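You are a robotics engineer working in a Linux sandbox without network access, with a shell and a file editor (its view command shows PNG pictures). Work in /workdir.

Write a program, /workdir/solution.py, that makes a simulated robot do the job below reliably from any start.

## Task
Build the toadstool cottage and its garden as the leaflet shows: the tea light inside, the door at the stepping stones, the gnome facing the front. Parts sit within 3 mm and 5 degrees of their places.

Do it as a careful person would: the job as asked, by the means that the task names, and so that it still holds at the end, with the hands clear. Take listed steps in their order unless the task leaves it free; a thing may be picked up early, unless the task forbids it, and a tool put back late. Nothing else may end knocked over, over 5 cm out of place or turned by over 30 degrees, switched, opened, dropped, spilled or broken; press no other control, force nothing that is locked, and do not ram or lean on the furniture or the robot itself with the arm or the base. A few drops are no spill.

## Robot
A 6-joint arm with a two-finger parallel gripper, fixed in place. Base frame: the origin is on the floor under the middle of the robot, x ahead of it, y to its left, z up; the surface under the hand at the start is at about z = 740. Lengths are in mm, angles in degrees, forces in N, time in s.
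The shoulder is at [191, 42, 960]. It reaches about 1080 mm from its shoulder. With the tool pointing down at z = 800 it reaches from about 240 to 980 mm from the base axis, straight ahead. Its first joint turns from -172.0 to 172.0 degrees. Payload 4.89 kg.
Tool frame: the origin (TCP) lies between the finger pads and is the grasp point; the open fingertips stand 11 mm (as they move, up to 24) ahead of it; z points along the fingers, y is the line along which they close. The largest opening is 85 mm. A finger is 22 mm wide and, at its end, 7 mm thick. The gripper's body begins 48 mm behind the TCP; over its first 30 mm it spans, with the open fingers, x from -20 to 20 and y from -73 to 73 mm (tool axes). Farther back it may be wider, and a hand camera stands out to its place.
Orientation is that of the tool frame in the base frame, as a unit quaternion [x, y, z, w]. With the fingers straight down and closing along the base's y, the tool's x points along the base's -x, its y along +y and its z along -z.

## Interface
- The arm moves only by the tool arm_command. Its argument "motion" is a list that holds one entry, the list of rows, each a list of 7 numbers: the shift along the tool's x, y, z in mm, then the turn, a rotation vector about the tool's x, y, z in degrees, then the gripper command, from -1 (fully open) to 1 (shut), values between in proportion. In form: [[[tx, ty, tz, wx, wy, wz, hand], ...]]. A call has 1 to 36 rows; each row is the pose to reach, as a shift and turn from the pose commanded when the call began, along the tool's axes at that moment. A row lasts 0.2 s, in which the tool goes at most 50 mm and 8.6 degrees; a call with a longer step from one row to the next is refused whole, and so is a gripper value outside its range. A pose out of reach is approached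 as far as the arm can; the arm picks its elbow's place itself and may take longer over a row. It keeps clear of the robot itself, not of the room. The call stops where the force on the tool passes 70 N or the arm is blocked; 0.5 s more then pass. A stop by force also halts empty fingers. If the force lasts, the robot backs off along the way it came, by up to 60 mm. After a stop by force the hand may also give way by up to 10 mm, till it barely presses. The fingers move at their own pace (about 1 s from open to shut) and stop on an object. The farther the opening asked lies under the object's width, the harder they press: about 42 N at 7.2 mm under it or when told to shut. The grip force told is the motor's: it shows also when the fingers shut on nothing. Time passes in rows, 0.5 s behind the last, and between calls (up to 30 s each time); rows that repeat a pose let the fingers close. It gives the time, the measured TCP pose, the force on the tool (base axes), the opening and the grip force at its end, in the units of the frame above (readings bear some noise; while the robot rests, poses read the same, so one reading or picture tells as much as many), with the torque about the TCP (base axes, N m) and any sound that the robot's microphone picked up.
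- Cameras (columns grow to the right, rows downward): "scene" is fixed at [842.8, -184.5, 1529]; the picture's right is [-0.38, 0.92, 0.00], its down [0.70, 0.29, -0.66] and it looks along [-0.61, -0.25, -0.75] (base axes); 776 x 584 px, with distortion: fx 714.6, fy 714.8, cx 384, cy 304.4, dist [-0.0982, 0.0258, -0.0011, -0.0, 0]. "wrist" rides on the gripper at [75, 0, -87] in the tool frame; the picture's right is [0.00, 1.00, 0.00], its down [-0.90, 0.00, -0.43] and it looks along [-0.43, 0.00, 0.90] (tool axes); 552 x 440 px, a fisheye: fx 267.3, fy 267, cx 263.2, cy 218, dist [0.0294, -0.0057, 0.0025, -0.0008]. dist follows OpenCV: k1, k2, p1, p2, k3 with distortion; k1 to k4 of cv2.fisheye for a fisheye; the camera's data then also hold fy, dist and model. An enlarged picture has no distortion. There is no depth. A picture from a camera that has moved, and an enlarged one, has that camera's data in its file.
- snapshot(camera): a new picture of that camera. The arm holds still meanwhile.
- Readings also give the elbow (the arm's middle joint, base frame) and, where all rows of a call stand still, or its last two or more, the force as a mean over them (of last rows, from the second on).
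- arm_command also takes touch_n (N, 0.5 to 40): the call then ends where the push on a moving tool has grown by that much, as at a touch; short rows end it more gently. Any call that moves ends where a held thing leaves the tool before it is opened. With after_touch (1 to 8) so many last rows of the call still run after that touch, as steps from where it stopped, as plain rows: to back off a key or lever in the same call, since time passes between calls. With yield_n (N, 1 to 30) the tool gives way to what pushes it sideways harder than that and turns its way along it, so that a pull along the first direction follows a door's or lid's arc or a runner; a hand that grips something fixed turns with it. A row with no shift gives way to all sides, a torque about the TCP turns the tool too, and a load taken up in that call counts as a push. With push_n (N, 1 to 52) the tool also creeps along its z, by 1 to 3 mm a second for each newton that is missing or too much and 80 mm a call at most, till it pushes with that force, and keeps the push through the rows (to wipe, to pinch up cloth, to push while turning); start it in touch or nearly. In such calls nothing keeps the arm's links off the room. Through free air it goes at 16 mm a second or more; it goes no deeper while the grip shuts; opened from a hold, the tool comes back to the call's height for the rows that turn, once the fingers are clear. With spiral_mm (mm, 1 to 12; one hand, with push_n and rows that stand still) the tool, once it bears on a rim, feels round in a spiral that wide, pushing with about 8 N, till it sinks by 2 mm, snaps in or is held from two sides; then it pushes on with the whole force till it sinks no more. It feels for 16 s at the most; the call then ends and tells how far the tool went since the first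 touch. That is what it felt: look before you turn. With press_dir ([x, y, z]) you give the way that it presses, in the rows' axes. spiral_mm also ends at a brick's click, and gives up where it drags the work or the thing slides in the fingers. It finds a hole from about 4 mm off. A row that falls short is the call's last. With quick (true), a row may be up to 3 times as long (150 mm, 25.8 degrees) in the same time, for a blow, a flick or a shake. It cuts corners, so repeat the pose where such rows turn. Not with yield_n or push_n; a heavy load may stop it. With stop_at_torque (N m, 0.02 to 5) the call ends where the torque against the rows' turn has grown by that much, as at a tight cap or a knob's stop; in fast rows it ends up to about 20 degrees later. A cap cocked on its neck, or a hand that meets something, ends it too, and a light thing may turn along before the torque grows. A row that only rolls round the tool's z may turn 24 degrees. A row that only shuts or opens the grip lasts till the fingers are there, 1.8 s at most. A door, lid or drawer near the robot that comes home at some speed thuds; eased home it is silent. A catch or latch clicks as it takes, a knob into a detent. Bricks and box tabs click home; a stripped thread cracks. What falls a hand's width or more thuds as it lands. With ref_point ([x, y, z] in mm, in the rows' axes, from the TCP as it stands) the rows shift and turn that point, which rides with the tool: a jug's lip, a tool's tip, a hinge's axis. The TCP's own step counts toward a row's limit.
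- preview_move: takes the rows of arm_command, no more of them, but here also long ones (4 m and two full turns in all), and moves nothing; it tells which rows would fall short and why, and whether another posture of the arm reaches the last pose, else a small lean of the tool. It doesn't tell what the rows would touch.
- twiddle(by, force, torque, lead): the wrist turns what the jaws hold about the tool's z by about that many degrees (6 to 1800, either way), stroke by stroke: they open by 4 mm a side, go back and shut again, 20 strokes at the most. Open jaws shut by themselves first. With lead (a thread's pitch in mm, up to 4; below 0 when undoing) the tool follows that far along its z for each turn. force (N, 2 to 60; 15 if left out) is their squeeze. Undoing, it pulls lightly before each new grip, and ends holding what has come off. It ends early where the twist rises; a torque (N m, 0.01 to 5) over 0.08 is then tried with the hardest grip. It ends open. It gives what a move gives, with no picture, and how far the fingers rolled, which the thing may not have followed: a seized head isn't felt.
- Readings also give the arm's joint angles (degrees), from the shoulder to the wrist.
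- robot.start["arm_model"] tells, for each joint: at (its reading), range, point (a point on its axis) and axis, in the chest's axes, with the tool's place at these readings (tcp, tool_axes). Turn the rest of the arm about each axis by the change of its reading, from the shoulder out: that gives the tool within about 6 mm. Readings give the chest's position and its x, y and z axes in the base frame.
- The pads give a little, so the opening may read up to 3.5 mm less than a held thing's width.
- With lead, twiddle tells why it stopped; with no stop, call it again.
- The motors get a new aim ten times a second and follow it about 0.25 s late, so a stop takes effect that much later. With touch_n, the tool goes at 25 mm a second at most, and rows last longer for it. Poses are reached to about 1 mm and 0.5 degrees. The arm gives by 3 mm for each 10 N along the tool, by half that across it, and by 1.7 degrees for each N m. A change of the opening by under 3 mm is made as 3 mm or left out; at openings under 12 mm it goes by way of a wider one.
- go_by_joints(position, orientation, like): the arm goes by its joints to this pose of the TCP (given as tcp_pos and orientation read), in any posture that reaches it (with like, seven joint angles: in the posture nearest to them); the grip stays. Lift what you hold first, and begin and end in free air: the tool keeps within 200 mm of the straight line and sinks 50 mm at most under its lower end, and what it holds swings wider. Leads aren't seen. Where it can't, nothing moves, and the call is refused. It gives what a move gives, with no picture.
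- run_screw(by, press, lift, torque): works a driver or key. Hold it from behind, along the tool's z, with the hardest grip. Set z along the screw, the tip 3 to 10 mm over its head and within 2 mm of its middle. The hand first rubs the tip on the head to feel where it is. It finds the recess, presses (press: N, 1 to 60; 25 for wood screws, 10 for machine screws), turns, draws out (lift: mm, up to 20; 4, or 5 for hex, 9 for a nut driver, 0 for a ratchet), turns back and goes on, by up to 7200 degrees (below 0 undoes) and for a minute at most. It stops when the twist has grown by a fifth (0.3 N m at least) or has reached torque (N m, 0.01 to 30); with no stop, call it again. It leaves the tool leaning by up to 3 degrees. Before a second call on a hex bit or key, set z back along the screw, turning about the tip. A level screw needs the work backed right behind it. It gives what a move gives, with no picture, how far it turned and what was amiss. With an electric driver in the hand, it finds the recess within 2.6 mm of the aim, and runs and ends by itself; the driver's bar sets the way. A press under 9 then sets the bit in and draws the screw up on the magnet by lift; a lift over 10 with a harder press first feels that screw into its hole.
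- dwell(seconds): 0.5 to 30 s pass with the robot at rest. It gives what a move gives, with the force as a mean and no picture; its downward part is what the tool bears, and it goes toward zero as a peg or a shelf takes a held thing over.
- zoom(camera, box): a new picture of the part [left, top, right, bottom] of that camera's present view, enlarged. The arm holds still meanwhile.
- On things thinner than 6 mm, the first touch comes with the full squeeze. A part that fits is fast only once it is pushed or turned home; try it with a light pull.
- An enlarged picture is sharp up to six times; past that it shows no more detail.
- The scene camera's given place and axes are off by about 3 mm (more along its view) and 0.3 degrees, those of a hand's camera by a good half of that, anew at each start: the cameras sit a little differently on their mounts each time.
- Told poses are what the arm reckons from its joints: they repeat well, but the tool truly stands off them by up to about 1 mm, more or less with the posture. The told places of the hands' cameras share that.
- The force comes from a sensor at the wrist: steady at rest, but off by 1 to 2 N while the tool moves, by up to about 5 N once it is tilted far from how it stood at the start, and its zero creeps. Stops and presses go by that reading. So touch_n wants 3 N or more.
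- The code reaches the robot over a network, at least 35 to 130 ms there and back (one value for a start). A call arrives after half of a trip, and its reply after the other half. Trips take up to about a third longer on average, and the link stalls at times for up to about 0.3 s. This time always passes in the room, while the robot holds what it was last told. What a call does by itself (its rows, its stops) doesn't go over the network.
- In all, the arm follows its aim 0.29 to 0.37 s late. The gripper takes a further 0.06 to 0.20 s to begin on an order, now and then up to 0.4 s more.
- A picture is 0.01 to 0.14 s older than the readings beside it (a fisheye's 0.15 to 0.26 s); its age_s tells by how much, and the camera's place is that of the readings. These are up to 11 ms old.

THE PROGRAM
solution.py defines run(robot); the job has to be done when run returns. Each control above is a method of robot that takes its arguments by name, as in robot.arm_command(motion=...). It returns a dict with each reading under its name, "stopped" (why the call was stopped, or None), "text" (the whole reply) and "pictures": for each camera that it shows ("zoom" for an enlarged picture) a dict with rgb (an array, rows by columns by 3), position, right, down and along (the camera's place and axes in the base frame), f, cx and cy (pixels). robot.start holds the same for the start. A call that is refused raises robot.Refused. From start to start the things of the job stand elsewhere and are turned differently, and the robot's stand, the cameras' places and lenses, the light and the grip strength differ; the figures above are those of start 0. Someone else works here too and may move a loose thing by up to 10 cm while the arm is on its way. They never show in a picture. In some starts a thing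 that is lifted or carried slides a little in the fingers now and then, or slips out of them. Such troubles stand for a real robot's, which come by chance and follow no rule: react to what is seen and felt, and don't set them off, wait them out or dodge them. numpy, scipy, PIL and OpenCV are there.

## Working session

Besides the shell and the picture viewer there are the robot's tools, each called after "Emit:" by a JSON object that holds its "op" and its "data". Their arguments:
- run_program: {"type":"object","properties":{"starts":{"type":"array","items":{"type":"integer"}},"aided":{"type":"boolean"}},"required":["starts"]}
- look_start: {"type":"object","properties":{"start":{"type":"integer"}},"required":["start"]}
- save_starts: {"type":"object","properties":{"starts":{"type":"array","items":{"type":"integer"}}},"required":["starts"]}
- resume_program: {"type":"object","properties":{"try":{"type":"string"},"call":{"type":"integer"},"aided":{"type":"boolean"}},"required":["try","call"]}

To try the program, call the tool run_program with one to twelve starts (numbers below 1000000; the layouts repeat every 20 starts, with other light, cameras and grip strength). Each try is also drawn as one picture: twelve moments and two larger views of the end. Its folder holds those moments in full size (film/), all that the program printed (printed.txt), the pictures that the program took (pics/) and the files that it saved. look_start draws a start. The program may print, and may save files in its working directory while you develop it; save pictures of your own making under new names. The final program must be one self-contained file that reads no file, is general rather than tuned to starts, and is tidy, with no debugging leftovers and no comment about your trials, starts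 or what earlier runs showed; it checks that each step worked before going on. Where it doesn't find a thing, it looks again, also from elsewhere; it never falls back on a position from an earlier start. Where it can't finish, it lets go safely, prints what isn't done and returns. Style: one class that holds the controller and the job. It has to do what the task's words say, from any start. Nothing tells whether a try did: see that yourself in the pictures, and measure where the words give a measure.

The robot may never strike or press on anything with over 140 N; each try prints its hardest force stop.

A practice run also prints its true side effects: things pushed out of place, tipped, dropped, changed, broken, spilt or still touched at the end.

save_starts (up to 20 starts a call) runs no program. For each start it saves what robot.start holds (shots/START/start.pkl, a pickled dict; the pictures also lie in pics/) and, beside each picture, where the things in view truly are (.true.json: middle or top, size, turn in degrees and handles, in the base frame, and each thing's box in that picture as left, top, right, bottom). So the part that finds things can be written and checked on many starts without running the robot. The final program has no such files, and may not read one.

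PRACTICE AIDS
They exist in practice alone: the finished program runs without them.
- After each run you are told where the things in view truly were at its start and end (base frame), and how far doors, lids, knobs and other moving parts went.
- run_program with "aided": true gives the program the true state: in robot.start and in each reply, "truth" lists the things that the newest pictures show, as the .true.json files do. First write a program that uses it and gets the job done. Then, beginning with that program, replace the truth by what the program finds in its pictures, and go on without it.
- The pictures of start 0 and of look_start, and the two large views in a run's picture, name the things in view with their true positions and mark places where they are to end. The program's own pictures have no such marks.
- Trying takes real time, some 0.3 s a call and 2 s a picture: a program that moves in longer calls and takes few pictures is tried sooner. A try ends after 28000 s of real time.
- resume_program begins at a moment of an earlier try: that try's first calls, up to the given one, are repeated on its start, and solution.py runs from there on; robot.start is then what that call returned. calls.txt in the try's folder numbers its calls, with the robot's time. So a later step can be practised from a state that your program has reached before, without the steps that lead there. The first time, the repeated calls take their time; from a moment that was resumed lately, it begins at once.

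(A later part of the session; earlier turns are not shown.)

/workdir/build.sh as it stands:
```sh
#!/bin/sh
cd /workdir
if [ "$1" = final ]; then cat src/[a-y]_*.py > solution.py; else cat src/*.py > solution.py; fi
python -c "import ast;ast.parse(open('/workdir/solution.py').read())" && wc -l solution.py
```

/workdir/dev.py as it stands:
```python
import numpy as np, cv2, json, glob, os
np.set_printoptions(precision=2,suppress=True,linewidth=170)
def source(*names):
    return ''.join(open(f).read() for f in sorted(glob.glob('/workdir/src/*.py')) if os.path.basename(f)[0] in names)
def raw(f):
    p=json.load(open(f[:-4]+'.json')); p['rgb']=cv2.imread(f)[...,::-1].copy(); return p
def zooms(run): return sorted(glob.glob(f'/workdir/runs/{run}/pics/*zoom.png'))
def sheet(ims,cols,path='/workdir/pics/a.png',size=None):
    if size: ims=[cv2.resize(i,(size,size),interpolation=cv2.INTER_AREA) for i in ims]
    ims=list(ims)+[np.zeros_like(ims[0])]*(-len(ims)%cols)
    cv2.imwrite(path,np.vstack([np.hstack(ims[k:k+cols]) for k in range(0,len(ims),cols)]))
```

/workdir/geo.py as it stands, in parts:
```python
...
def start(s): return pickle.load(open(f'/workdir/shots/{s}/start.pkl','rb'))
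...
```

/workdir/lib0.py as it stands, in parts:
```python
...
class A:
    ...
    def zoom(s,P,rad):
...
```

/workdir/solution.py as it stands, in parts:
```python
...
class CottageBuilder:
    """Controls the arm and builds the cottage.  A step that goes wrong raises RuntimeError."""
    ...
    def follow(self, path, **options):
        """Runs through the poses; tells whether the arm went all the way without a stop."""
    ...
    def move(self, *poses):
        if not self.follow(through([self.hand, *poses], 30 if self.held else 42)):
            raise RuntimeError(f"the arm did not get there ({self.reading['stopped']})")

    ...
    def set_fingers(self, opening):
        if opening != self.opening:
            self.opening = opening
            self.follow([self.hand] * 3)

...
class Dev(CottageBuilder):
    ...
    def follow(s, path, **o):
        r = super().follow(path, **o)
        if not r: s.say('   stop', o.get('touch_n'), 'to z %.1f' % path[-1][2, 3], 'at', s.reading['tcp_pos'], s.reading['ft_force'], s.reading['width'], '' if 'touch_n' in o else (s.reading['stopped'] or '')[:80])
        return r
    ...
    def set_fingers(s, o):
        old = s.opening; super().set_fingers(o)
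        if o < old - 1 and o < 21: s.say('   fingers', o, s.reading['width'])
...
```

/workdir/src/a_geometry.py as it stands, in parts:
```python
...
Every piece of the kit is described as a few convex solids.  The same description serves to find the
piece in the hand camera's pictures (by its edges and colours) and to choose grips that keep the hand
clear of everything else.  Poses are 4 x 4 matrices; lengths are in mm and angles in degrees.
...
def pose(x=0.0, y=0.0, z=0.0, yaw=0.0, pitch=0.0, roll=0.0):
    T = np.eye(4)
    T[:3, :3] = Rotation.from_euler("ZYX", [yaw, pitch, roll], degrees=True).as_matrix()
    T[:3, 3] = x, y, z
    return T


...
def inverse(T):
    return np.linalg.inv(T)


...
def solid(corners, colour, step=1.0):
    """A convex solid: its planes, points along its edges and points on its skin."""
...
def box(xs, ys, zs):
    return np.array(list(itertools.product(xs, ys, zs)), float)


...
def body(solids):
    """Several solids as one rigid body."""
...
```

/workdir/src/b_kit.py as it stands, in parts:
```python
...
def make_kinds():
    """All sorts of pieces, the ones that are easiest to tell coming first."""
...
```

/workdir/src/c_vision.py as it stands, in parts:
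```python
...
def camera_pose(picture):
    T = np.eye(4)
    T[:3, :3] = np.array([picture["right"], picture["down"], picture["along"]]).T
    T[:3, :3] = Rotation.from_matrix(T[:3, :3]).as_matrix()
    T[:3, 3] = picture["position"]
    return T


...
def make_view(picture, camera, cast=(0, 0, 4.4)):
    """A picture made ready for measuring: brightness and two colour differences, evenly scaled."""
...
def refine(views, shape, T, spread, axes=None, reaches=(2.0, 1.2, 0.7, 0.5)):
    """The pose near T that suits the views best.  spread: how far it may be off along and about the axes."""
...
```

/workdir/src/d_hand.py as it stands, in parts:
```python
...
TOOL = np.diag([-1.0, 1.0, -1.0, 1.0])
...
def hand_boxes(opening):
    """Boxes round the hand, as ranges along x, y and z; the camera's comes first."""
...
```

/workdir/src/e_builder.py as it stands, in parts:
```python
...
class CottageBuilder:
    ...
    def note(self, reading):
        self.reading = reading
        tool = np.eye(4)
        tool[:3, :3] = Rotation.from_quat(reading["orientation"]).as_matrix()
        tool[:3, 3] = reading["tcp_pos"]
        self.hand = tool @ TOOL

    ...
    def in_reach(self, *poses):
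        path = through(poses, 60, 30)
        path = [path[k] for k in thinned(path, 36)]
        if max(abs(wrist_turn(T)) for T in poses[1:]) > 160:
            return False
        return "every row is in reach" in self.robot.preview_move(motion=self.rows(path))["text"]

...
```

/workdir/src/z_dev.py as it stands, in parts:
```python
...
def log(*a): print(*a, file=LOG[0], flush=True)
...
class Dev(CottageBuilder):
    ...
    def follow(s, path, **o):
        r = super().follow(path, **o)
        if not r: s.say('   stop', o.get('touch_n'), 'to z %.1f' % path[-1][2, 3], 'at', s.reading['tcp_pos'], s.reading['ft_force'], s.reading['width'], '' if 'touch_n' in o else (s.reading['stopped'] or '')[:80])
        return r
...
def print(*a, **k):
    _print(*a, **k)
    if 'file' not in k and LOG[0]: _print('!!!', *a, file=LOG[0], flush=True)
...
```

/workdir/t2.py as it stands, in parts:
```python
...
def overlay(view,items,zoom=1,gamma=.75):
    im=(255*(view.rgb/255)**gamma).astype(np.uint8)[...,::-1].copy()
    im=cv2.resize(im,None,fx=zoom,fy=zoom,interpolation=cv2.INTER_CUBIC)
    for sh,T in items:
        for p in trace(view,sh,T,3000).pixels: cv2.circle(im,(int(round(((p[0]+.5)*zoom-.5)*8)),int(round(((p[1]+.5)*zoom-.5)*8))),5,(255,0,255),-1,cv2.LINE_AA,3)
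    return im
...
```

```bash
cd /workdir && grep "fit post\|plan" runs/013_start0/log.txt | cut -c1-150 | head -22;  cut -c1-170 runs/013_start0/log.txt | sed -n '126,165p' | grep -v "fingers"
```

```text
  93    84   fit post [14] (390.5 -423.3 749.9|0.3 0.0 0.0) 0.72 moved [ 0.23 -0.32  0.  ] TRUE d=[-1.5 -1.7  0.6] yaw 0 tilt 0
  95    84   plan 0.6s cost 0.2 grip (0.0 0.0 85.9|-90.0 0.0 0.0) 32 hand (361.1 -601.0 839.8|-89.8 0.0 0.0)
 100    88   fit post [14, 15] (390.3 -423.0 749.9|0.6 0.0 0.0) 0.73 moved [-0.18  0.28  0.  ] TRUE d=[-1.3 -2.   0.6] yaw 0 tilt 0
 139   135   fit post [18, 19] (360.7 -600.5 753.9|0.2 0.0 0.0) 0.75 moved [-0.37  0.45  0.  ] TRUE d=[-0.7 -1.5 -0.4] yaw 0 tilt 0
 145   140   fit post [20] (440.3 -423.0 749.9|0.1 0.0 0.0) 0.77 moved [ 0.07 -0.25  0.  ] TRUE d=[-1.3 -1.   0.6] yaw 0 tilt 0
 147   140   plan 0.8s cost 0.2 grip (0.0 0.0 85.9|-90.0 0.0 0.0) 32 hand (285.1 -601.2 839.8|-89.8 0.0 0.0)
 152   144   fit post [20, 21] (440.4 -422.8 749.9|0.3 0.0 0.0) 0.76 moved [0.1  0.16 0.  ] TRUE d=[-1.4 -1.2  0.6] yaw 0 tilt 0
 185   184   fit post [24, 25] (284.6 -601.1 753.9|0.2 0.0 0.0) 0.71 moved [-0.48  0.17  0.  ] TRUE d=[-0.6 -1.9 -0.4] yaw 0 tilt 0
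 191   190   fit post [26] (490.4 -422.5 749.9|0.2 0.0 0.0) 0.76 moved [ 0.08 -0.06  0.  ] TRUE d=[-1.4 -1.5  0.6] yaw 0 tilt 0
 193   190   plan 0.7s cost 0.2 grip (0.0 0.0 85.9|-90.0 0.0 0.0) 32 hand (360.8 -525.0 839.8|-89.8 0.0 0.0)
 198   194   fit post [26, 27] (490.4 -422.6 749.9|0.4 0.0 0.0) 0.75 moved [ 0.01 -0.07  0.  ] TRUE d=[-1.4 -1.4  0.6] yaw 0 tilt 0
 233   235   fit post [30, 31] (360.4 -524.6 753.9|0.4 0.0 0.0) 0.75 moved [-0.42  0.35  0.  ] TRUE d=[-1.4 -1.4 -0.4] yaw 0 tilt 0
 239   242   fit post [32] (540.3 -422.3 749.9|0.2 0.0 0.0) 0.76 moved [ 0.06 -0.11  0.  ] TRUE d=[-1.3 -1.7  0.6] yaw 0 tilt 0
 241   242   plan 0.7s cost 0.3 grip (0.0 0.0 85.9|-90.0 0.0 0.0) 32 hand (284.8 -525.2 839.8|-89.8 0.0 0.0)
 246   246   fit post [32, 33] (540.5 -422.2 749.9|0.1 0.0 0.0) 0.75 moved [0.12 0.11 0.  ] TRUE d=[-1.5 -1.8  0.6] yaw 0 tilt 0
 291   301   fit post [36, 37] (284.9 -525.2 753.9|0.7 0.0 0.0) 0.77 moved [0.09 0.06 0.  ] TRUE d=[-0.9 -1.8 -0.4] yaw 0 tilt 0
 299   305   plan 4.1s cost 1.7 grip (0.0 0.0 31.1|-45.0 0.0 0.0) 50.4 hand (322.9 -563.1 790.5|-89.8 0.0 0.0)
 347   359   plan 0.9s cost 0.4 grip (0.0 0.0 72.0|0.0 0.0 0.0) 20 hand (322.6 -600.8 837.9|0.4 0.0 0.0)
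 391   412   plan 0.7s cost 0.7 grip (0.0 0.0 72.0|0.0 0.0 0.0) 20 hand (360.6 -562.6 837.9|-89.8 0.0 0.0)
 433   462   plan 0.6s cost 0.7 grip (0.0 0.0 72.0|0.0 0.0 0.0) 20 hand (284.7 -563.1 837.9|-90.3 0.0 0.0)
 489   526   plan 0.8s cost 0.4 grip (0.0 0.0 72.0|0.0 0.0 0.0) 20 hand (322.7 -524.9 837.9|0.4 0.0 0.0)
 538   581   plan 1.5s cost 0.5 grip (-0.0 -38.4 20.7|180.0 0.0 0.0) 37 hand (322.8 -601.2 853.6|-179.8 0.0 0.0)
 606   665    stop 4 to z 850.8 at [321.2, -600.8, 861.7] [0.8, 0.1, 0.9] 22.8 
 612   673    stop 4 to z 850.8 at [323.9, -598.4, 862.0] [-0.1, -0.7, -0.1] 22.8 
 619   682    stop 4 to z 850.8 at [322.6, -601.1, 861.7] [0.4, -0.4, 1.1] 22.8 
 626   690    stop 4 to z 850.8 at [322.4, -598.3, 861.8] [0.6, -0.2, 0.8] 22.8 
 631   696    stop 4 to z 850.8 at [324.3, -600.4, 861.9] [-0.1, -0.4, 0.9] 22.8 
 638   705    stop 4 to z 850.8 at [320.8, -599.9, 862.1] [-0.1, -0.5, 1.1] 22.8 
 645   714    stop 4 to z 850.8 at [324.3, -598.7, 862.0] [0.0, -0.4, -0.1] 22.8 
 652   723    stop 4 to z 850.8 at [322.1, -600.5, 861.8] [0.2, -0.2, 1.2] 22.8 
 655   727    stop 4 to z 850.8 at [323.0, -598.4, 861.9] [0.3, -0.2, 0.8] 22.8 
 662   735    stop 4 to z 850.8 at [323.4, -600.6, 861.8] [0.3, -0.7, 0.4] 22.8 
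 665   739    stop 4 to z 850.8 at [321.6, -599.2, 862.0] [0.0, -0.4, 0.7] 22.8 
 672   748    stop 4 to z 850.8 at [325.0, -599.8, 861.9] [0.2, 0.0, 0.7] 22.8 
 675   752    stop 4 to z 850.8 at [321.3, -597.8, 862.0] [0.5, -0.5, 0.8] 22.8 
 682   762    stop 4 to z 850.8 at [323.4, -602.2, 853.0] [0.1, -0.2, 1.3] 22.8 
 682   762   seated (0.4 -2.7 -0.7|0.1 -0.0 0.2)
 695   774   fit ceiling frame [72, 73] (323.9 -562.2 832.9|0.1 0.0 0.0) 0.80 moved [1.29 0.68 0.  ] TRUE d=[-0.9 -1.8 -0.8] yaw 0 tilt 0
 695   774 STEP roof cpu 49
 701   780   fit roof [74] (53.0 -564.1 746.8|0.2 0.0 0.0) 0.81 moved [ 0.34 -0.02  0.  ] TRUE d=[-1.  -1.8  0.2] yaw 0 tilt 0
 703   780   plan 0.9s cost 0.1 grip (0.0 0.0 80.7|-105.0 0.0 0.0) 36 hand (323.9 -562.2 917.6|-104.8 0.0 0.0)
 708   788   fit roof [74, 75] (52.9 -564.0 746.8|0.3 0.0 0.0) 0.81 moved [-0.13  0.11  0.  ] TRUE d=[-0.9 -1.9  0.2] yaw 0 tilt 0
 719   802   held [76] 21.2 (0.7 2.8 -80.9|105.1 -0.4 0.1) moved [0.   0.91 0.  ] 0.49 TRUE d=[-2.1 -3.4 -0.3] yaw 0 tilt 1
 724   808   held [77] 21.2 (0.7 3.0 -80.9|105.1 -0.6 -0.0) moved [-0.    0.22  0.  ] 0.49 TRUE d=[-2.6 -4.1 -0.3] yaw 0 tilt 1
 727   815   seated (-0.3 0.7 -2.8|0.1 0.2 0.2)
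 741   828   fit roof [78, 79] (322.3 -561.4 833.2|0.4 -0.1 0.0) 0.81 moved [-1.62  0.81 -3.74] TRUE d=[-1.2 -1.6  0.8] yaw 0 tilt 0
!!! Trying again: the roof does not sit right.
 747   833   fit roof [80] (322.1 -561.1 833.2|0.3 0.0 0.0) 0.83 moved [-0.25  0.26  0.  ] TRUE d=[-1.1 -1.9  0.8] yaw 0 tilt 0
 749   833   plan 0.9s cost 0.0 grip (0.0 0.0 80.7|-75.0 0.0 0.0) 36 hand (323.9 -562.2 917.6|-74.8 0.0 0.0)
 754   838   fit roof [80, 81] (322.2 -561.4 833.2|0.3 0.0 0.0) 0.82 moved [ 0.18 -0.3   0.  ] TRUE d=[-1.2 -1.6  0.8] yaw 0 tilt 0
 765   854   held [82] 21.2 (-0.7 0.7 -80.0|75.4 1.3 -0.4) moved [ 0.   -1.02  0.02] 0.53 TRUE d=[-0.3 -3.6  0.5] yaw 0 tilt 0
 770   857   held [83] 21.2 (-0.7 0.5 -80.0|75.4 1.6 -0.4) moved [ 0.   -0.19  0.01] 0.55 TRUE d=[ 0.2 -3.3  0.1] yaw 0 tilt 1
 777   868   seated (0.2 0.1 -2.2|0.2 -0.1 -0.3)
 791   882   fit roof [84, 85] (323.4 -562.1 833.5|0.3 -0.1 0.1) 0.81 moved [-0.52  0.03 -3.43] TRUE d=[-0.3 -1.8  0.5] yaw 0 tilt 0
!!! Trying again: the roof does not sit right.
 797   886   fit roof [86] (323.5 -561.9 833.5|0.3 0.0 0.0) 0.83 moved [0.06 0.23 0.  ] TRUE d=[-0.5 -2.1  0.5] yaw 0 tilt 0
 799   886   plan 0.7s cost 0.0 grip (0.0 0.0 80.7|-75.0 0.0 0.0) 36 hand (323.9 -562.2 917.6|-74.8 0.0 0.0)
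 804   892   fit roof [86, 87] (323.5 -562.0 833.5|0.2 0.0 0.0) 0.82 moved [ 0.03 -0.09  0.  ] TRUE d=[-0.5 -2.   0.5] yaw 0 tilt 0
 815   907   held [88] 21.2 (0.5 1.0 -80.5|75.0 1.0 -0.1) moved [ 0.   -0.79  0.01] 0.50 TRUE d=[-0.  -4.2  0.3] yaw 0 tilt 0
```

```bash
cd /workdir && cut -c1-150 runs/013_start1/log.txt | sed -n '16,150p' | grep -v "fingers\|plan" | grep "STEP\|stop\|seated\|held\|plate" | head -90
```

```text
  78    66 STEP post cpu 21
 101   104   held [16] 18.0 (0.5 1.9 -86.0|-89.7 0.1 0.2) moved [0.   2.07 0.  ] 0.60 TRUE d=[-0.7 -3.3  2.8] yaw 0 tilt 0
 107   110   held [17] 18.0 (0.5 1.9 -86.0|-89.7 0.1 0.2) moved [-0.    0.01 -0.  ] 0.57 TRUE d=[-0.7 -2.6  2.7] yaw 0 tilt 0
 111   117    stop 4 to z 835.8 at [409.1, -701.4, 848.4] [0.3, -0.5, -0.4] 18.0 
 112   120   seated (-1.1 0.0 -1.3|-0.3 0.2 -0.2)
 126   132 STEP post cpu 24
 150   157   held [22] 18.0 (-0.7 2.2 -85.8|-90.2 0.5 0.1) moved [0.   0.48 0.  ] 0.60 TRUE d=[-0.3 -2.8  2.6] yaw 0 tilt 1
 156   163   held [23] 18.0 (-0.7 2.2 -85.8|-90.2 0.5 0.1) moved [ 0.   -0.02 -0.  ] 0.54 TRUE d=[-0.6 -2.3  1.7] yaw 0 tilt 0
 163   174    stop 4 to z 835.6 at [333.1, -702.4, 848.1] [1.9, 0.4, 0.0] 18.0 
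 164   176   seated (0.1 0.2 -1.2|0.1 -0.0 -0.1)
 178   189 STEP post cpu 26
 202   214   held [28] 18.0 (0.4 2.4 -86.2|-89.9 0.6 0.1) moved [0.   0.35 0.  ] 0.60 TRUE d=[-0.2 -2.5  2.4] yaw 0 tilt 1
 208   219   held [29] 18.0 (0.4 2.4 -86.2|-89.9 0.6 0.1) moved [-0.    0.05  0.  ] 0.60 TRUE d=[-0.8 -2.8  2.2] yaw 0 tilt 1
 215   231    stop 4 to z 836.0 at [409.1, -625.3, 838.2] [0.7, -0.2, 0.8] 18.0 
 215   231   seated (-0.6 -0.0 -0.8|-0.2 0.1 -0.2)
 229   244 STEP post cpu 29
 253   270   held [34] 18.0 (-0.5 2.5 -86.5|-90.2 0.7 -0.0) moved [-0.    0.68  0.01] 0.60 TRUE d=[-0.1 -3.   2.8] yaw 1 tilt 1
 259   276   held [35] 18.0 (-0.5 2.5 -86.5|-90.2 0.7 -0.0) moved [0.   0.04 0.  ] 0.57 TRUE d=[-0.3 -3.1  1.8] yaw 0 tilt 0
 266   287    stop 4 to z 836.3 at [332.3, -625.8, 848.6] [0.9, 0.1, 0.6] 18.0 
 267   290   seated (0.1 0.2 -1.0|0.3 0.1 0.3)
 281   302 STEP tea light cpu 31
 305   329   held [40] 35.5 (-0.5 2.3 -31.4|75.0 -0.8 0.2) moved [-0.    0.65  0.  ] 0.48 TRUE d=[-0.1 -3.2  1.4] yaw 0 tilt 0
 311   334   held [41] 35.5 (-0.5 2.3 -31.4|75.0 -0.8 0.2) moved [ 0. -0. -0.] 0.55 TRUE d=[-0.6 -2.9  1.9] yaw -14 tilt 1
 318   346    stop 4 to z 786.7 at [371.2, -664.6, 789.2] [0.5, -0.4, 1.0] 35.5 
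 318   346   seated (0.9 -0.3 -0.5|0.0 0.1 0.1)
 331   357 STEP window wall cpu 36
 355   381   held [46] 6.0 (-0.4 1.3 -71.4|-0.1 0.2 -0.4) moved [-0.   -0.13  0.  ] 0.60 TRUE d=[ 0.5 -1.5  0.9] yaw 1 tilt 0
 360   385   held [47] 6.0 (-0.4 1.4 -71.4|-0.1 0.2 -0.3) moved [ 0.    0.11 -0.  ] 0.65 TRUE d=[ 0.  -0.8  0.7] yaw 0 tilt 0
 365   398    stop 4 to z 833.2 at [371.3, -702.7, 836.2] [-0.4, 0.3, 0.6] 6.0 
 365   398   seated (-0.3 0.4 0.0|-0.0 0.1 0.2)
 379   410 STEP window wall cpu 38
 403   435   held [52] 6.0 (-0.3 2.7 -71.7|0.1 0.2 0.9) moved [0.   0.53 0.01] 0.60 TRUE d=[-0.3 -2.2  0.8] yaw 1 tilt 1
 408   441   held [53] 6.0 (-0.3 1.8 -71.7|0.1 0.2 0.1) moved [-0.   -0.85 -0.01] 0.69 TRUE d=[-0.3 -1.4  0.9] yaw -89 tilt 1
 415   451    stop 4 to z 833.5 at [407.7, -663.4, 902.6] [0.2, -0.2, 0.8] 6.0 
 418   460    stop 4 to z 833.5 at [408.8, -662.6, 836.7] [1.0, -0.4, 1.2] 6.0 
 418   460   seated (-0.4 1.6 0.2|0.3 -0.0 0.3)
 432   472 STEP window wall cpu 40
 453   496   held [58] 6.0 (0.1 2.2 -71.7|0.2 0.1 0.4) moved [0.   0.32 0.  ] 0.58 TRUE d=[-1.1 -1.5  2.6] yaw 0 tilt 0
 458   501   held [59] 6.0 (0.1 2.0 -71.7|0.2 0.1 0.1) moved [-0.   -0.25 -0.  ] 0.70 TRUE d=[-0.9 -0.5  2.8] yaw -90 tilt 1
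 465   512    stop 4 to z 833.5 at [330.9, -662.9, 901.2] [0.4, -0.4, 0.6] 6.0 
 466   513    stop 8 to z 833.5 at [330.9, -663.3, 901.1] [0.3, -0.1, 1.2] 6.0 
 467   515    stop 14 to z 833.5 at [330.6, -663.4, 901.1] [0.3, -0.3, 1.3] 6.0 
 470   525    stop 4 to z 833.5 at [332.1, -662.9, 835.0] [0.2, -0.8, 1.2] 6.0 
 470   525   seated (0.1 1.3 -1.5|0.0 -0.0 0.1)
 484   537 STEP door wall cpu 43
 504   557   held [64] 6.0 (0.1 2.1 -71.8|0.3 -0.1 0.3) moved [0.   0.29 0.  ] 0.61 TRUE d=[-0.2 -1.8  1.2] yaw 0 tilt 0
 509   562   held [65] 6.0 (0.1 2.2 -71.8|0.3 -0.1 0.3) moved [0.   0.06 0.  ] 0.68 TRUE d=[-1.  -2.3  1.7] yaw 0 tilt 0
 516   572    stop 4 to z 833.6 at [370.4, -627.3, 902.7] [1.5, 0.3, 0.9] 6.0 
 521   579    stop 4 to z 833.6 at [372.5, -627.4, 902.6] [0.4, 0.3, 0.8] 6.0 
 528   587    stop 4 to z 833.6 at [371.7, -626.1, 902.6] [0.9, 1.0, 0.2] 6.0 
 535   596    stop 4 to z 833.6 at [370.5, -626.6, 902.6] [1.5, 0.8, 0.4] 6.0 
 542   605    stop 4 to z 833.6 at [370.7, -627.6, 902.5] [0.4, 0.5, 0.5] 6.0 
 547   612    stop 4 to z 833.6 at [370.7, -627.6, 902.5] [0.2, 0.7, 1.5] 6.0 
 554   621    stop 4 to z 833.6 at [370.5, -627.8, 902.7] [0.5, 0.6, 0.0] 6.0 
 561   630    stop 4 to z 833.6 at [372.4, -627.5, 902.4] [0.4, 0.5, -0.1] 6.0 
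 568   639    stop 4 to z 833.6 at [369.1, -627.3, 902.6] [0.6, 0.2, 0.9] 6.0 
 572   649    stop 4 to z 833.6 at [371.6, -625.2, 836.5] [0.8, 0.8, 0.4] 6.0 
 572   649   seated (0.8 1.6 -0.1|0.4 0.0 0.1)
 586   661 STEP ceiling frame cpu 45
 610   686   held [70] 22.8 (-0.2 -37.0 -20.2|179.8 0.1 0.3) moved [-0.   -1.08  0.18] 0.70 TRUE d=[-1.2 -1.8  1. ] yaw 0 tilt 0
 615   692   held [71] 22.8 (-0.2 -37.1 -20.4|179.8 0.1 -0.0) moved [-0.   -0.04 -0.19] 0.71 TRUE d=[-1.  -1.6  1.5] yaw 0 tilt 0
 622   704    stop 4 to z 849.2 at [371.0, -701.0, 851.2] [0.9, 0.4, 1.3] 22.8 
 622   704   seated (-0.1 -0.9 -0.9|-0.2 0.1 0.1)
 635   716 STEP roof cpu 49
 659   745   held [76] 21.9 (0.2 1.4 -80.6|-89.6 -0.7 0.2) moved [ 0.   -0.44  0.  ] 0.57 TRUE d=[ 0.2 -3.8  0.8] yaw 179 tilt 1
 664   750   held [77] 21.9 (0.2 1.2 -80.6|-89.6 -0.9 0.2) moved [-0.   -0.18  0.  ] 0.57 TRUE d=[-0.  -3.2  1.4] yaw -180 tilt 1
 671   762   seated (-0.5 -0.3 -2.2|0.1 0.0 -0.1)
 707   797   held [82] 21.2 (0.2 1.6 -79.6|-105.3 -0.2 0.0) moved [0.   0.08 0.  ] 0.73 TRUE d=[-0.3 -2.2  1. ] yaw -180 tilt 0
 711   799   held [83] 21.2 (0.2 1.6 -79.6|-105.3 -0.3 0.0) moved [-0.   -0.05  0.  ] 0.74 TRUE d=[ 0.1 -2.5  0.6] yaw -180 tilt 0
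 714   806   seated (0.0 -0.1 -3.1|-0.2 -0.1 0.0)
```

```bash
cd /workdir && cat > rp.py <<'E'
from dev import *
def replies(run): return [json.loads(l) for l in open(f'/workdir/runs/{run}/replies.txt')]
def events(run): return [json.loads(l) for l in open(f'/workdir/runs/{run}/events.txt')]
E
python - <<'E'
from rp import *
R=replies('013_start0')
for i in range(99,119):
    n,k,r=R[i]
    if n=='preview_move': continue
    t=[(t['centre'],t['tilt']) for t in r.get('truth',[]) if 'post' in t['name'] and abs(t['centre'][0]-375)<25]
    print(i,n,k.get('motion'),r.get('tcp_pos'),r.get('orientation'),r.get('width'),r.get('ft_force'),t,[p['position'] for p in r['pictures'].values()])
print(R[0][2]['pictures']['wrist']['position'],R[0][2]['tcp_pos'])
E
```

```text
Traceback (most recent call last):
  File "<stdin>", line 2, in <module>
  File "/workdir/rp.py", line 2, in replies
    def replies(run): return [json.loads(l) for l in open(f'/workdir/runs/{run}/replies.txt')]
                                                     ~~~~^^^^^^^^^^^^^^^^^^^^^^^^^^^^^^^^^^^^
FileNotFoundError: [Errno 2] No such file or directory: '/workdir/runs/013_start0/replies.txt'
```

```bash
cd /workdir && ls -la runs/013_start0 runs/008_start1 | grep -v png | head -40; cat runs/013_start0/printed.txt | tail -3; df -h /workdir | tail -1; du -sh runs
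```

```text
runs/008_start1:
total 47372
drwxr-xr-x  4 agent agent    4096 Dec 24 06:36 .
drwxr-xr-x 26 agent agent    4096 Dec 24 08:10 ..
-rw-r--r--  1 agent agent    5144 Jan  1  1970 calls.txt
-rw-r--r--  1 agent agent 1362388 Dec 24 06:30 door_a.npz
-rw-r--r--  1 agent agent 1362388 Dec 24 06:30 door_b.npz
-rw-r--r--  1 agent agent  916948 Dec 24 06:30 door_w.npz
-rw-r--r--  1 agent agent 1362388 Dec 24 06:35 fence_a.npz
-rw-r--r--  1 agent agent 1362388 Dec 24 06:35 fence_b.npz
-rw-r--r--  1 agent agent  916948 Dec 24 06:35 fence_w.npz
drwxr-xr-x  2 agent agent    4096 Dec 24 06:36 film
-rw-r--r--  1 agent agent 1362388 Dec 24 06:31 frame_a.npz
-rw-r--r--  1 agent agent 1362388 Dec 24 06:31 frame_b.npz
-rw-r--r--  1 agent agent  916948 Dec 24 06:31 frame_w.npz
-rw-r--r--  1 agent agent 1362388 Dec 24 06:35 gnome_a.npz
-rw-r--r--  1 agent agent 1362388 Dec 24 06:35 gnome_b.npz
-rw-r--r--  1 agent agent 1362388 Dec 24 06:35 gnome_c.npz
-rw-r--r--  1 agent agent  916948 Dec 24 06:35 gnome_w.npz
-rw-r--r--  1 agent agent 1362388 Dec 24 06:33 large_a.npz
-rw-r--r--  1 agent agent 1362388 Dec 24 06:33 large_b.npz
-rw-r--r--  1 agent agent 1362388 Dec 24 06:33 large_c.npz
-rw-r--r--  1 agent agent  916948 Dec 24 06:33 large_w.npz
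-rw-r--r--  1 agent agent   33898 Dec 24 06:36 log.txt
-rw-r--r--  1 agent agent 1362388 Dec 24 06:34 mid_a.npz
-rw-r--r--  1 agent agent 1362388 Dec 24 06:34 mid_b.npz
-rw-r--r--  1 agent agent  916948 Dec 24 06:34 mid_w.npz
drwxr-xr-x  2 agent agent    4096 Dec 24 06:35 pics
-rw-r--r--  1 agent agent       0 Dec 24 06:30 printed.txt
-rw-r--r--  1 agent agent 1362388 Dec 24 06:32 puff_a.npz
-rw-r--r--  1 agent agent 1362388 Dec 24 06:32 puff_b.npz
-rw-r--r--  1 agent agent  916948 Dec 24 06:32 puff_w.npz
-rw-r--r--  1 agent agent 1362388 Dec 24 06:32 roof_a.npz
-rw-r--r--  1 agent agent 1362388 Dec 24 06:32 roof_b.npz
-rw-r--r--  1 agent agent 1362388 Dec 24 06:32 roof_c.npz
-rw-r--r--  1 agent agent  916948 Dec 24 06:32 roof_w.npz
-rw-r--r--  1 agent agent    5124 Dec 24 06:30 solution.py
-rw-r--r--  1 agent agent 1362388 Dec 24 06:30 tea_a.npz
-rw-r--r--  1 agent agent 1362388 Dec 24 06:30 tea_b.npz
-rw-r--r--  1 agent agent 1362388 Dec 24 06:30 tea_c.npz
Trying again: the roof does not sit right.
Stopped: the roof could not be put in place
Not done: roof, smoke puff, fir trunk, large fir tier, middle fir tier, top fir tier, fence, fence, gnome
/dev/vda        252G  2.0G   80G   3% /
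468M	runs
```

```bash
cd /workdir && ls -la runs/013_start0; grep -n "replies\|events" solution.py runs/013_start0/solution.py | head; ls runs
```

```text
total 1716
drwxr-xr-x  4 agent agent    4096 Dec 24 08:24 .
drwxr-xr-x 26 agent agent    4096 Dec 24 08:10 ..
-rw-r--r--  1 agent agent   22878 Jan  1  1970 calls.txt
drwxr-xr-x  2 agent agent    4096 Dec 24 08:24 film
-rw-r--r--  1 agent agent 1602634 Jan  1  1970 film.png
-rw-r--r--  1 agent agent   17954 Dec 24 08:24 log.txt
drwxr-xr-x  2 agent agent   12288 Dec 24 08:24 pics
-rw-r--r--  1 agent agent     408 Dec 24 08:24 printed.txt
-rw-r--r--  1 agent agent   74589 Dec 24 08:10 solution.py
solution.py:1464:        s.f = open('replies.txt', 'w') if not hasattr(robot, 'replay') else None
solution.py:1465:        s.ev = open('events.txt', 'w') if not hasattr(robot, 'replay') else None
runs/013_start0/solution.py:1464:        s.f = open('replies.txt', 'w') if not hasattr(robot, 'replay') else None
runs/013_start0/solution.py:1465:        s.ev = open('events.txt', 'w') if not hasattr(robot, 'replay') else None
002_start1
003_start0
004_start0
005_start0
006_start0
007_start1
008_start1
009_start0
009_start10
009_start11
009_start12
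009_start14
009_start15
009_start17
009_start19
009_start2
009_start3
009_start5
009_start8
010_start18
011_start0
012_start0
013_start0
013_start1
```

```bash
cd /workdir && sed -i "s/if not hasattr(robot, 'replay') else None/if getattr(robot, 'replay', 0) != 1 else None/" src/z_dev.py && cat > t14.py <<'E'
from dev import *
exec(source('a','b','c','d'))
import t2,re,sys
from geo import start
run,s=sys.argv[1],int(sys.argv[2]); Z=zooms(run); K=make_kinds()
st=start(s); tool=np.eye(4); tool[:3,:3]=Rotation.from_quat(st['orientation']).as_matrix(); tool[:3,3]=st['tcp_pos']
mount=inverse(tool@TOOL)@camera_pose(st['pictures']['wrist'])
L=open(f'runs/{run}/log.txt').read()
P=lambda t:pose(*map(float,t.replace('|',' ').split()))
ME=P(re.search(r'mount \((.*?)\)',L)[1]); print(mount[:3,3],ME[:3,3])
ims=[]; name=None
for l in L.split('\n'):
    m=re.search(r'STEP (.*) cpu',l)
    if m: name=m[1]
    m=re.search(r'held \[(\d+)\] ([\d.]+) \((.*?)\)',l)
    if m and int(m[1]) in map(int,sys.argv[3:]):
        p=raw(Z[int(m[1])]); v=make_view(p,camera_pose(p)@ME); hand=camera_pose(p)@inverse(mount)
        F=body([solid(box(*b),'dark',3) for b in hand_boxes(float(m[2]))[1:]])
        v.others=[(F,hand)]; T=hand@P(m[3])
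        U=refine([v],K[name].shape,T,(3,1,0,1,0,0),hand@pose(0,0,-10),(3,2,1,.6)); print(m[1],name,(inverse(hand)@U-P(m[3]))[:3,3])
        ims.append(t2.overlay(v,[(K[name].shape,T),(F,hand@pose(y=1.5))][:1]))
sheet(ims,3)
E
python t14.py 013_start0 0 16 17 40 46 70 76
```

```text
[-74.2   1.5  86.2] [ 0.2  0.5 -0.3]
16 post [-0.79  0.39  0.01]
17 post [-0.68  0.35  0.02]
40 tea light [2.3  1.32 0.01]
46 window wall [-0.89 -0.55  0.  ]
70 ceiling frame [-0.46  0.31 -0.08]
76 roof [ 0.9  -0.01  0.02]
```

View /workdir/pics/a.png

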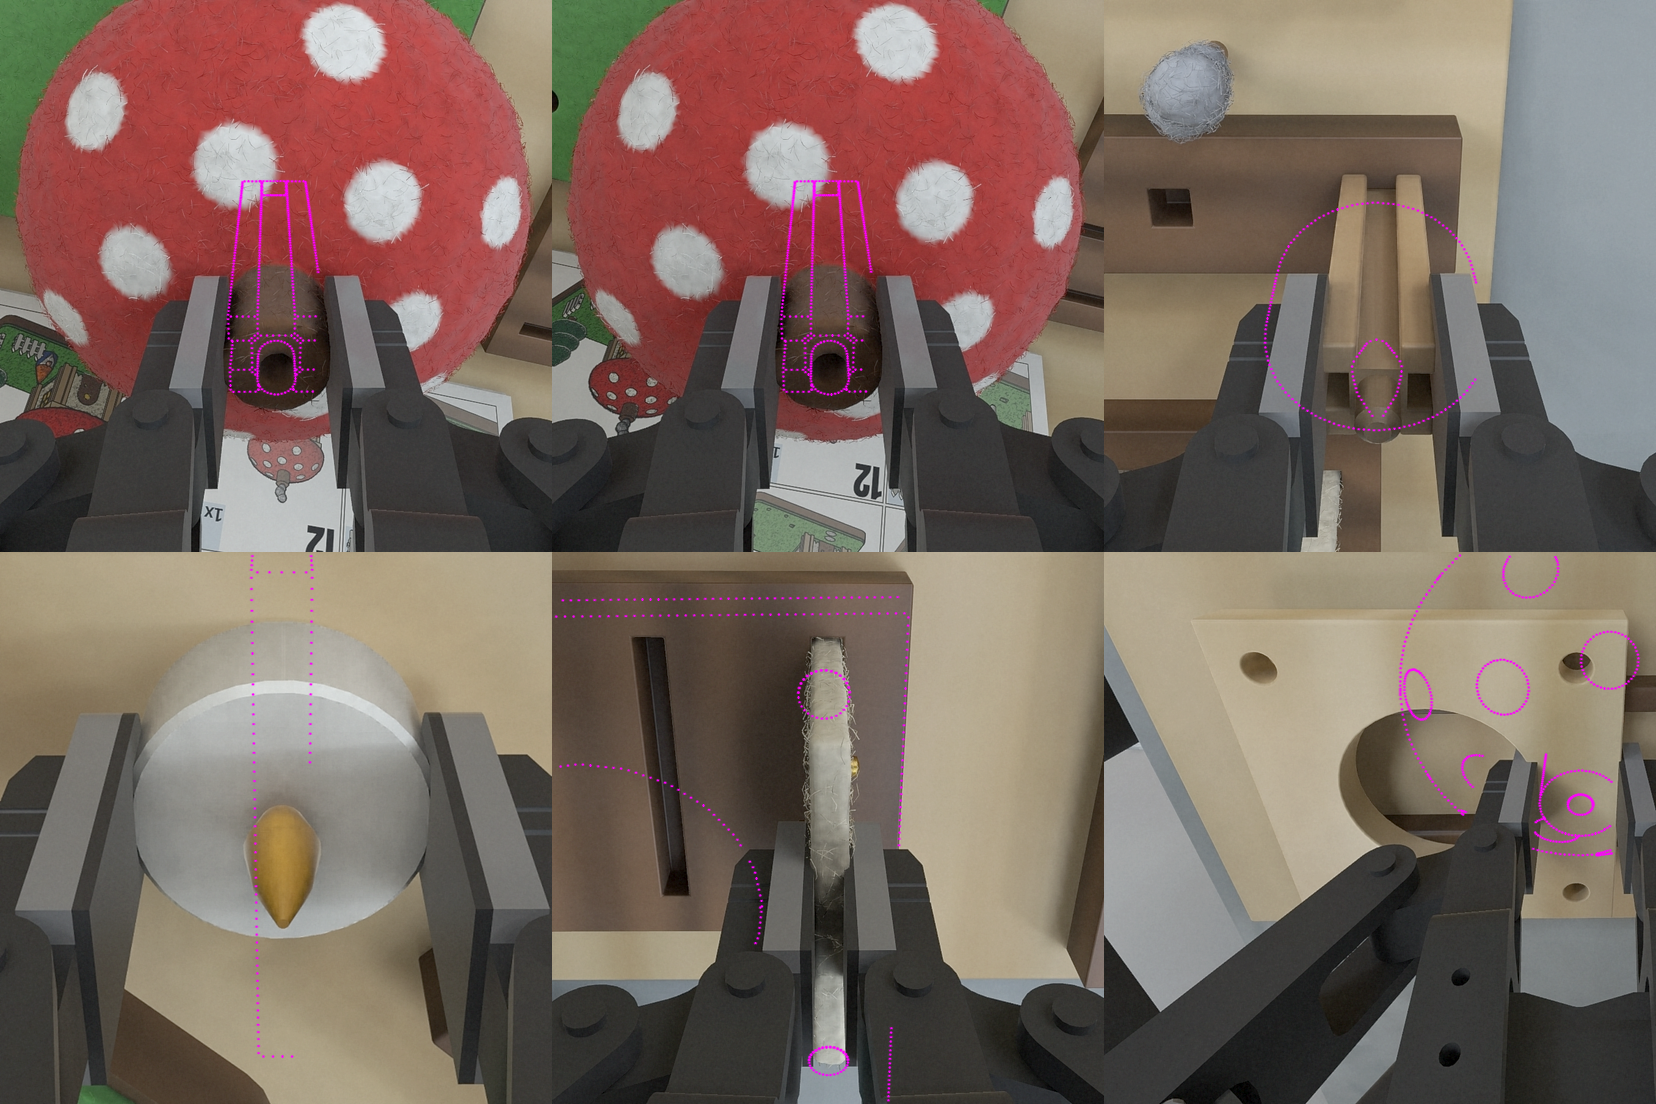

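```bash
cd /workdir && sed -i "s#def zooms(run): return sorted(glob.glob(f'/workdir/runs/{run}/pics/\*zoom.png'))#def zooms(run): return sorted(glob.glob(f'/workdir/runs/{run}/pics/*zoom.png'),key=lambda f:int(os.path.basename(f).split('_')[0]))#" dev.py && python - <<'E'
from dev import *
exec(source('a','b','c','d'))
from geo import start
for s in sorted(map(int,os.listdir('shots')))[:8]:
    st=start(s); tool=np.eye(4); tool[:3,:3]=Rotation.from_quat(st['orientation']).as_matrix(); tool[:3,3]=st['tcp_pos']
    m=inverse(tool@TOOL)@camera_pose(st['pictures']['wrist'])
    print(s,st['tcp_pos'],st['orientation'],m[:3,3],m[:3,2].round(4)*100, st['arm_model']['tcp'] if 'tcp' in st['arm_model'] else list(st['arm_model'])[:4])
E
python t14.py 013_start0 0 16 17 40 46 70 76
```

```text
0 [314.5, -356.1, 988.0] [0.0, 1.0, 0.0, 0.0] [-74.2   1.5  86.2] [ 43.06   0.08 -90.25] [314.7, -356.1, 27.9]
1 [382.4, -463.8, 1039.9] [0.0, 1.0, 0.0, 0.0] [-74.7   1.6  86.5] [ 43.03   0.15 -90.27] [382.4, -463.6, 79.9]
2 [521.4, -280.0, 1030.9] [0.0, 1.0, 0.0, 0.001] [-74.43   2.1   86.15] [ 42.93  -0.14 -90.32] [521.5, -280.2, 70.8]
3 [391.9, -273.2, 1054.2] [0.001, 1.0, 0.001, -0.001] [-76.57  -0.98  86.55] [ 42.94   0.08 -90.31] [391.9, -273.3, 94.1]
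4 [311.8, -460.1, 1052.1] [0.0, 1.0, 0.0, 0.0] [-77.2  -0.1  86.3] [ 42.94   0.2  -90.31] [311.8, -460.2, 92.1]
5 [552.3, -95.6, 1081.4] [0.0, 1.0, 0.0, 0.0] [-75.1  -1.8  86.7] [ 43.11   0.   -90.23] [552.4, -95.6, 121.5]
6 [445.1, -453.1, 1086.1] [0.0, 1.0, 0.0, 0.0] [-75.1  -1.4  86.7] [ 43.03   0.11 -90.27] [445.2, -453.1, 126.1]
7 [348.8, -520.7, 998.6] [0.0, 1.0, 0.0, 0.0] [-76.1   2.   86.5] [ 42.95   0.06 -90.31] [348.7, -520.5, 38.6]
[-74.2   1.5  86.2] [ 0.2  0.5 -0.3]
16 post [ 3.    0.16 -0.  ]
17 post [2.74 0.17 0.  ]
40 tea light [1.75 0.83 0.02]
46 window wall [1.68 0.31 0.01]
70 ceiling frame [ 0.83 -0.17 -0.26]
76 roof [2.32 0.1  0.03]
```

View /workdir/pics/a.png

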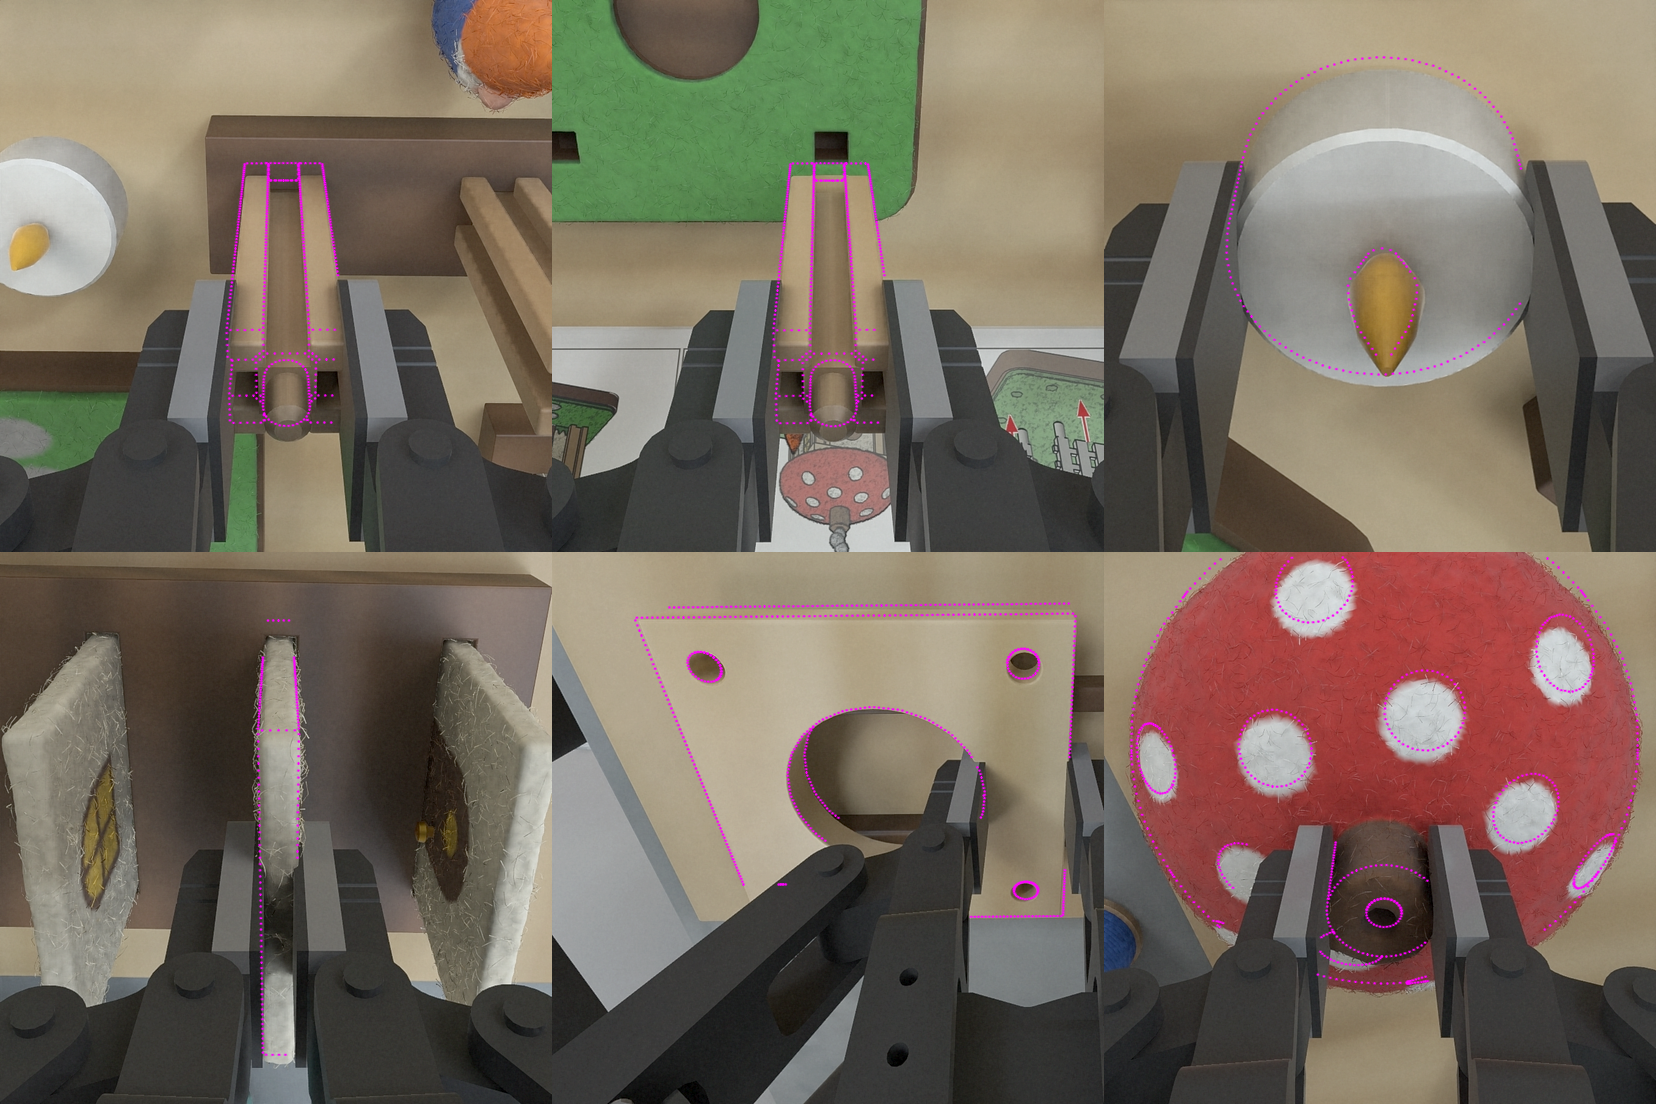

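```bash
cd /workdir && cat src/[a-e]_*.py > solution.py && cat >> solution.py <<'E'
np.set_printoptions(precision=2, suppress=True, linewidth=200)
def run(robot):
    b=CottageBuilder(robot); f=open('log.txt','w'); print(b.mount[:3,3],file=f)
    def show(tag):
        h=b.hand.copy()
        for r,k in ((robot.zoom(camera='wrist',box=[200,150,300,250]),'zoom'),(robot.snapshot(camera='wrist'),'wrist')):
            c=camera_pose(r['pictures'][k]); m=inverse(h)@c
            print(tag,k,h[:3,3],r.get('tcp_pos'),m[:3,3],Rotation.from_matrix((inverse(b.mount)@m)[:3,:3]).as_rotvec(degrees=True),r['pictures'][k].get('age_s'),file=f,flush=True)
    show('start')
    for x,y,z,yaw in ((330,-500,950,0),(330,-500,950,-90),(330,-500,950,-180),(500,-400,900,-90),(150,-500,900,-90)):
        b.move(pose(x,y,z,yaw)); show('moved'); b.follow([b.hand]); show('held')
    b.set_fingers(0.); show('shut')
    print(robot.zoom(camera='wrist',box=[200,150,300,250])['text'],file=f,flush=True)
E
```

```text
(no output)
```

Emit:
{"op": "run_program", "data": {"starts": [0]}}

```text
start 0: the program ran to its end; ended at 25 s after 36 calls; force stops 0; side effects: none; picture: runs/014_start0/film.png
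truly, at the start (base frame, mm): grooved corner post middle [539.0, -424.0, 794.0], turned -180.0 degrees; grooved corner post middle [489.0, -424.0, 794.0], turned -180.0 degrees; grooved corner post middle [439.0, -424.0, 794.0], turned -180.0 degrees; grooved corner post middle [389.0, -425.0, 794.0], turned -180.0 degrees; battery tea light middle [331.0, -431.0, 764.0], turned 171.0 degrees; cream window wall middle [495.0, -550.0, 782.0], turned -180.0 degrees; cream window wall middle [495.0, -588.0, 782.0], turned -180.0 degrees; cream window wall middle [495.0, -626.0, 782.0], turned -180.0 degrees; brown door wall middle [495.0, -512.0, 782.0], turned -180.0 degrees; square ceiling frame middle [44.0, -391.0, 761.0], turned -180.0 degrees; red toadstool roof middle [52.0, -566.0, 784.0], turned -180.0 degrees; grey smoke puff middle [500.0, -391.0, 767.0], turned -116.0 degrees; fir trunk middle [539.0, -346.0, 791.0], turned -180.0 degrees; large fir tier middle [239.0, -413.0, 758.0], turned -180.0 degrees; middle fir tier middle [157.0, -413.0, 757.0], turned -180.0 degrees; top fir tier middle [157.0, -324.0, 761.0], turned 8.0 degrees
truly, at the end (base frame, mm): grooved corner post middle [539.0, -424.0, 794.0], turned -180.0 degrees; grooved corner post middle [489.0, -424.0, 794.0], turned -180.0 degrees; grooved corner post middle [439.0, -424.0, 794.0], turned -180.0 degrees; grooved corner post middle [389.0, -425.0, 794.0], turned -180.0 degrees; battery tea light middle [331.0, -431.0, 764.0], turned 171.0 degrees; cream window wall middle [495.0, -550.0, 782.0], turned -180.0 degrees; cream window wall middle [495.0, -588.0, 782.0], turned -180.0 degrees; cream window wall middle [495.0, -626.0, 782.0], turned -180.0 degrees; brown door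 wall middle [495.0, -512.0, 782.0], turned -180.0 degrees; square ceiling frame middle [44.0, -391.0, 761.0], turned -180.0 degrees; red toadstool roof middle [52.0, -566.0, 784.0], turned -180.0 degrees; grey smoke puff middle [500.0, -391.0, 767.0], turned -116.0 degrees; fir trunk middle [539.0, -346.0, 791.0], turned -180.0 degrees; large fir tier middle [239.0, -413.0, 758.0], turned -180.0 degrees; middle fir tier middle [157.0, -413.0, 757.0], turned -180.0 degrees; top fir tier middle [157.0, -324.0, 761.0], turned 8.0 degrees
```

```bash
cd /workdir && cat runs/014_start0/log.txt | cut -c1-300; ./build.sh
```

```text
[-74.2   1.5  86.2]
start zoom [ 314.5 -356.1  988. ] None [-74.2   1.5  86.2] [ 0.  0. -0.] 0.192
start wrist [ 314.5 -356.1  988. ] None [-74.2   1.5  86.2] [ 0.  0. -0.] 0.182
moved zoom [ 330.4 -499.7  949.9] None [-74.3    1.55  86.39] [ 0.03 -0.07 -0.01] 0.195
moved wrist [ 330.4 -499.7  949.9] None [-74.3    1.75  86.49] [ 0.01 -0.12 -0.04] 0.185
held zoom [ 330.4 -499.6  949.9] None [-74.4   1.4  86.3] [-0.    0.02  0.02] 0.176
held wrist [ 330.4 -499.6  949.9] None [-74.4   1.4  86.3] [-0.    0.02  0.02] 0.19
moved zoom [ 329.7 -500.1  949.6] None [-76.58   0.48  87.01] [ 0.12  0.02 -0.03] 0.199
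moved wrist [ 329.7 -500.1  949.6] None [-76.58   0.48  87.01] [ 0.12  0.03 -0.04] 0.179
held zoom [ 329.7 -500.1  949.7] None [-76.58   0.59  86.91] [ 0.11 -0.    0.04] 0.184
held wrist [ 329.7 -500.1  949.7] None [-76.58   0.59  86.91] [ 0.12 -0.    0.04] 0.197
moved zoom [ 329.9 -500.1  949.6] None [-75.59  -1.75  86.89] [ 0.03 -0.01 -0.05] 0.173
moved wrist [ 329.9 -500.1  949.6] None [-75.59  -1.75  86.89] [ 0.03  0.   -0.07] 0.187
held zoom [ 329.9 -500.1  949.7] None [-75.59  -1.7   86.79] [ 0.03 -0.01 -0.02] 0.168
held wrist [ 329.9 -500.1  949.7] None [-75.59  -1.7   86.79] [ 0.03 -0.02 -0.02] 0.181
moved zoom [ 500.  -399.5  901.1] None [-76.58   0.79  86.51] [ 0.09  0.02 -0.05] 0.171
moved wrist [ 500.  -399.5  901.1] None [-76.68   0.79  86.51] [ 0.1   0.03 -0.04] 0.184
held zoom [ 500.  -399.5  901.1] None [-76.6    0.57  86.5 ] [0.03 0.11 0.07] 0.199
held wrist [ 500.  -399.5  901.1] None [-76.6    0.57  86.5 ] [0.03 0.1  0.07] 0.168
moved zoom [ 149.6 -500.   898.3] None [-76.6    0.85  86.5 ] [ 0.04  0.01 -0.05] 0.17
moved wrist [ 149.6 -500.   898.3] None [-76.6    1.05  86.5 ] [ 0.03 -0.04 -0.06] 0.193
held zoom [ 150.  -500.   898.5] None [-76.6   0.6  86.2] [ 0.02  0.06 -0.01] 0.197
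held wrist [ 150.  -500.   898.5] None [-76.6   0.6  86.2] [ 0.02  0.06 -0.01] 0.197
shut zoom [ 150.  -500.   898.5] None [-76.6   0.6  86.2] [ 0.02  0.06 -0.01] 0.175
shut wrist [ 150.  -500.   898.5] None [-76.6   0.6  86.2] [ 0.02  0.06 -0.01] 0.198
5.33 times; it has an f, cx and cy of its own
1534 solution.py
```

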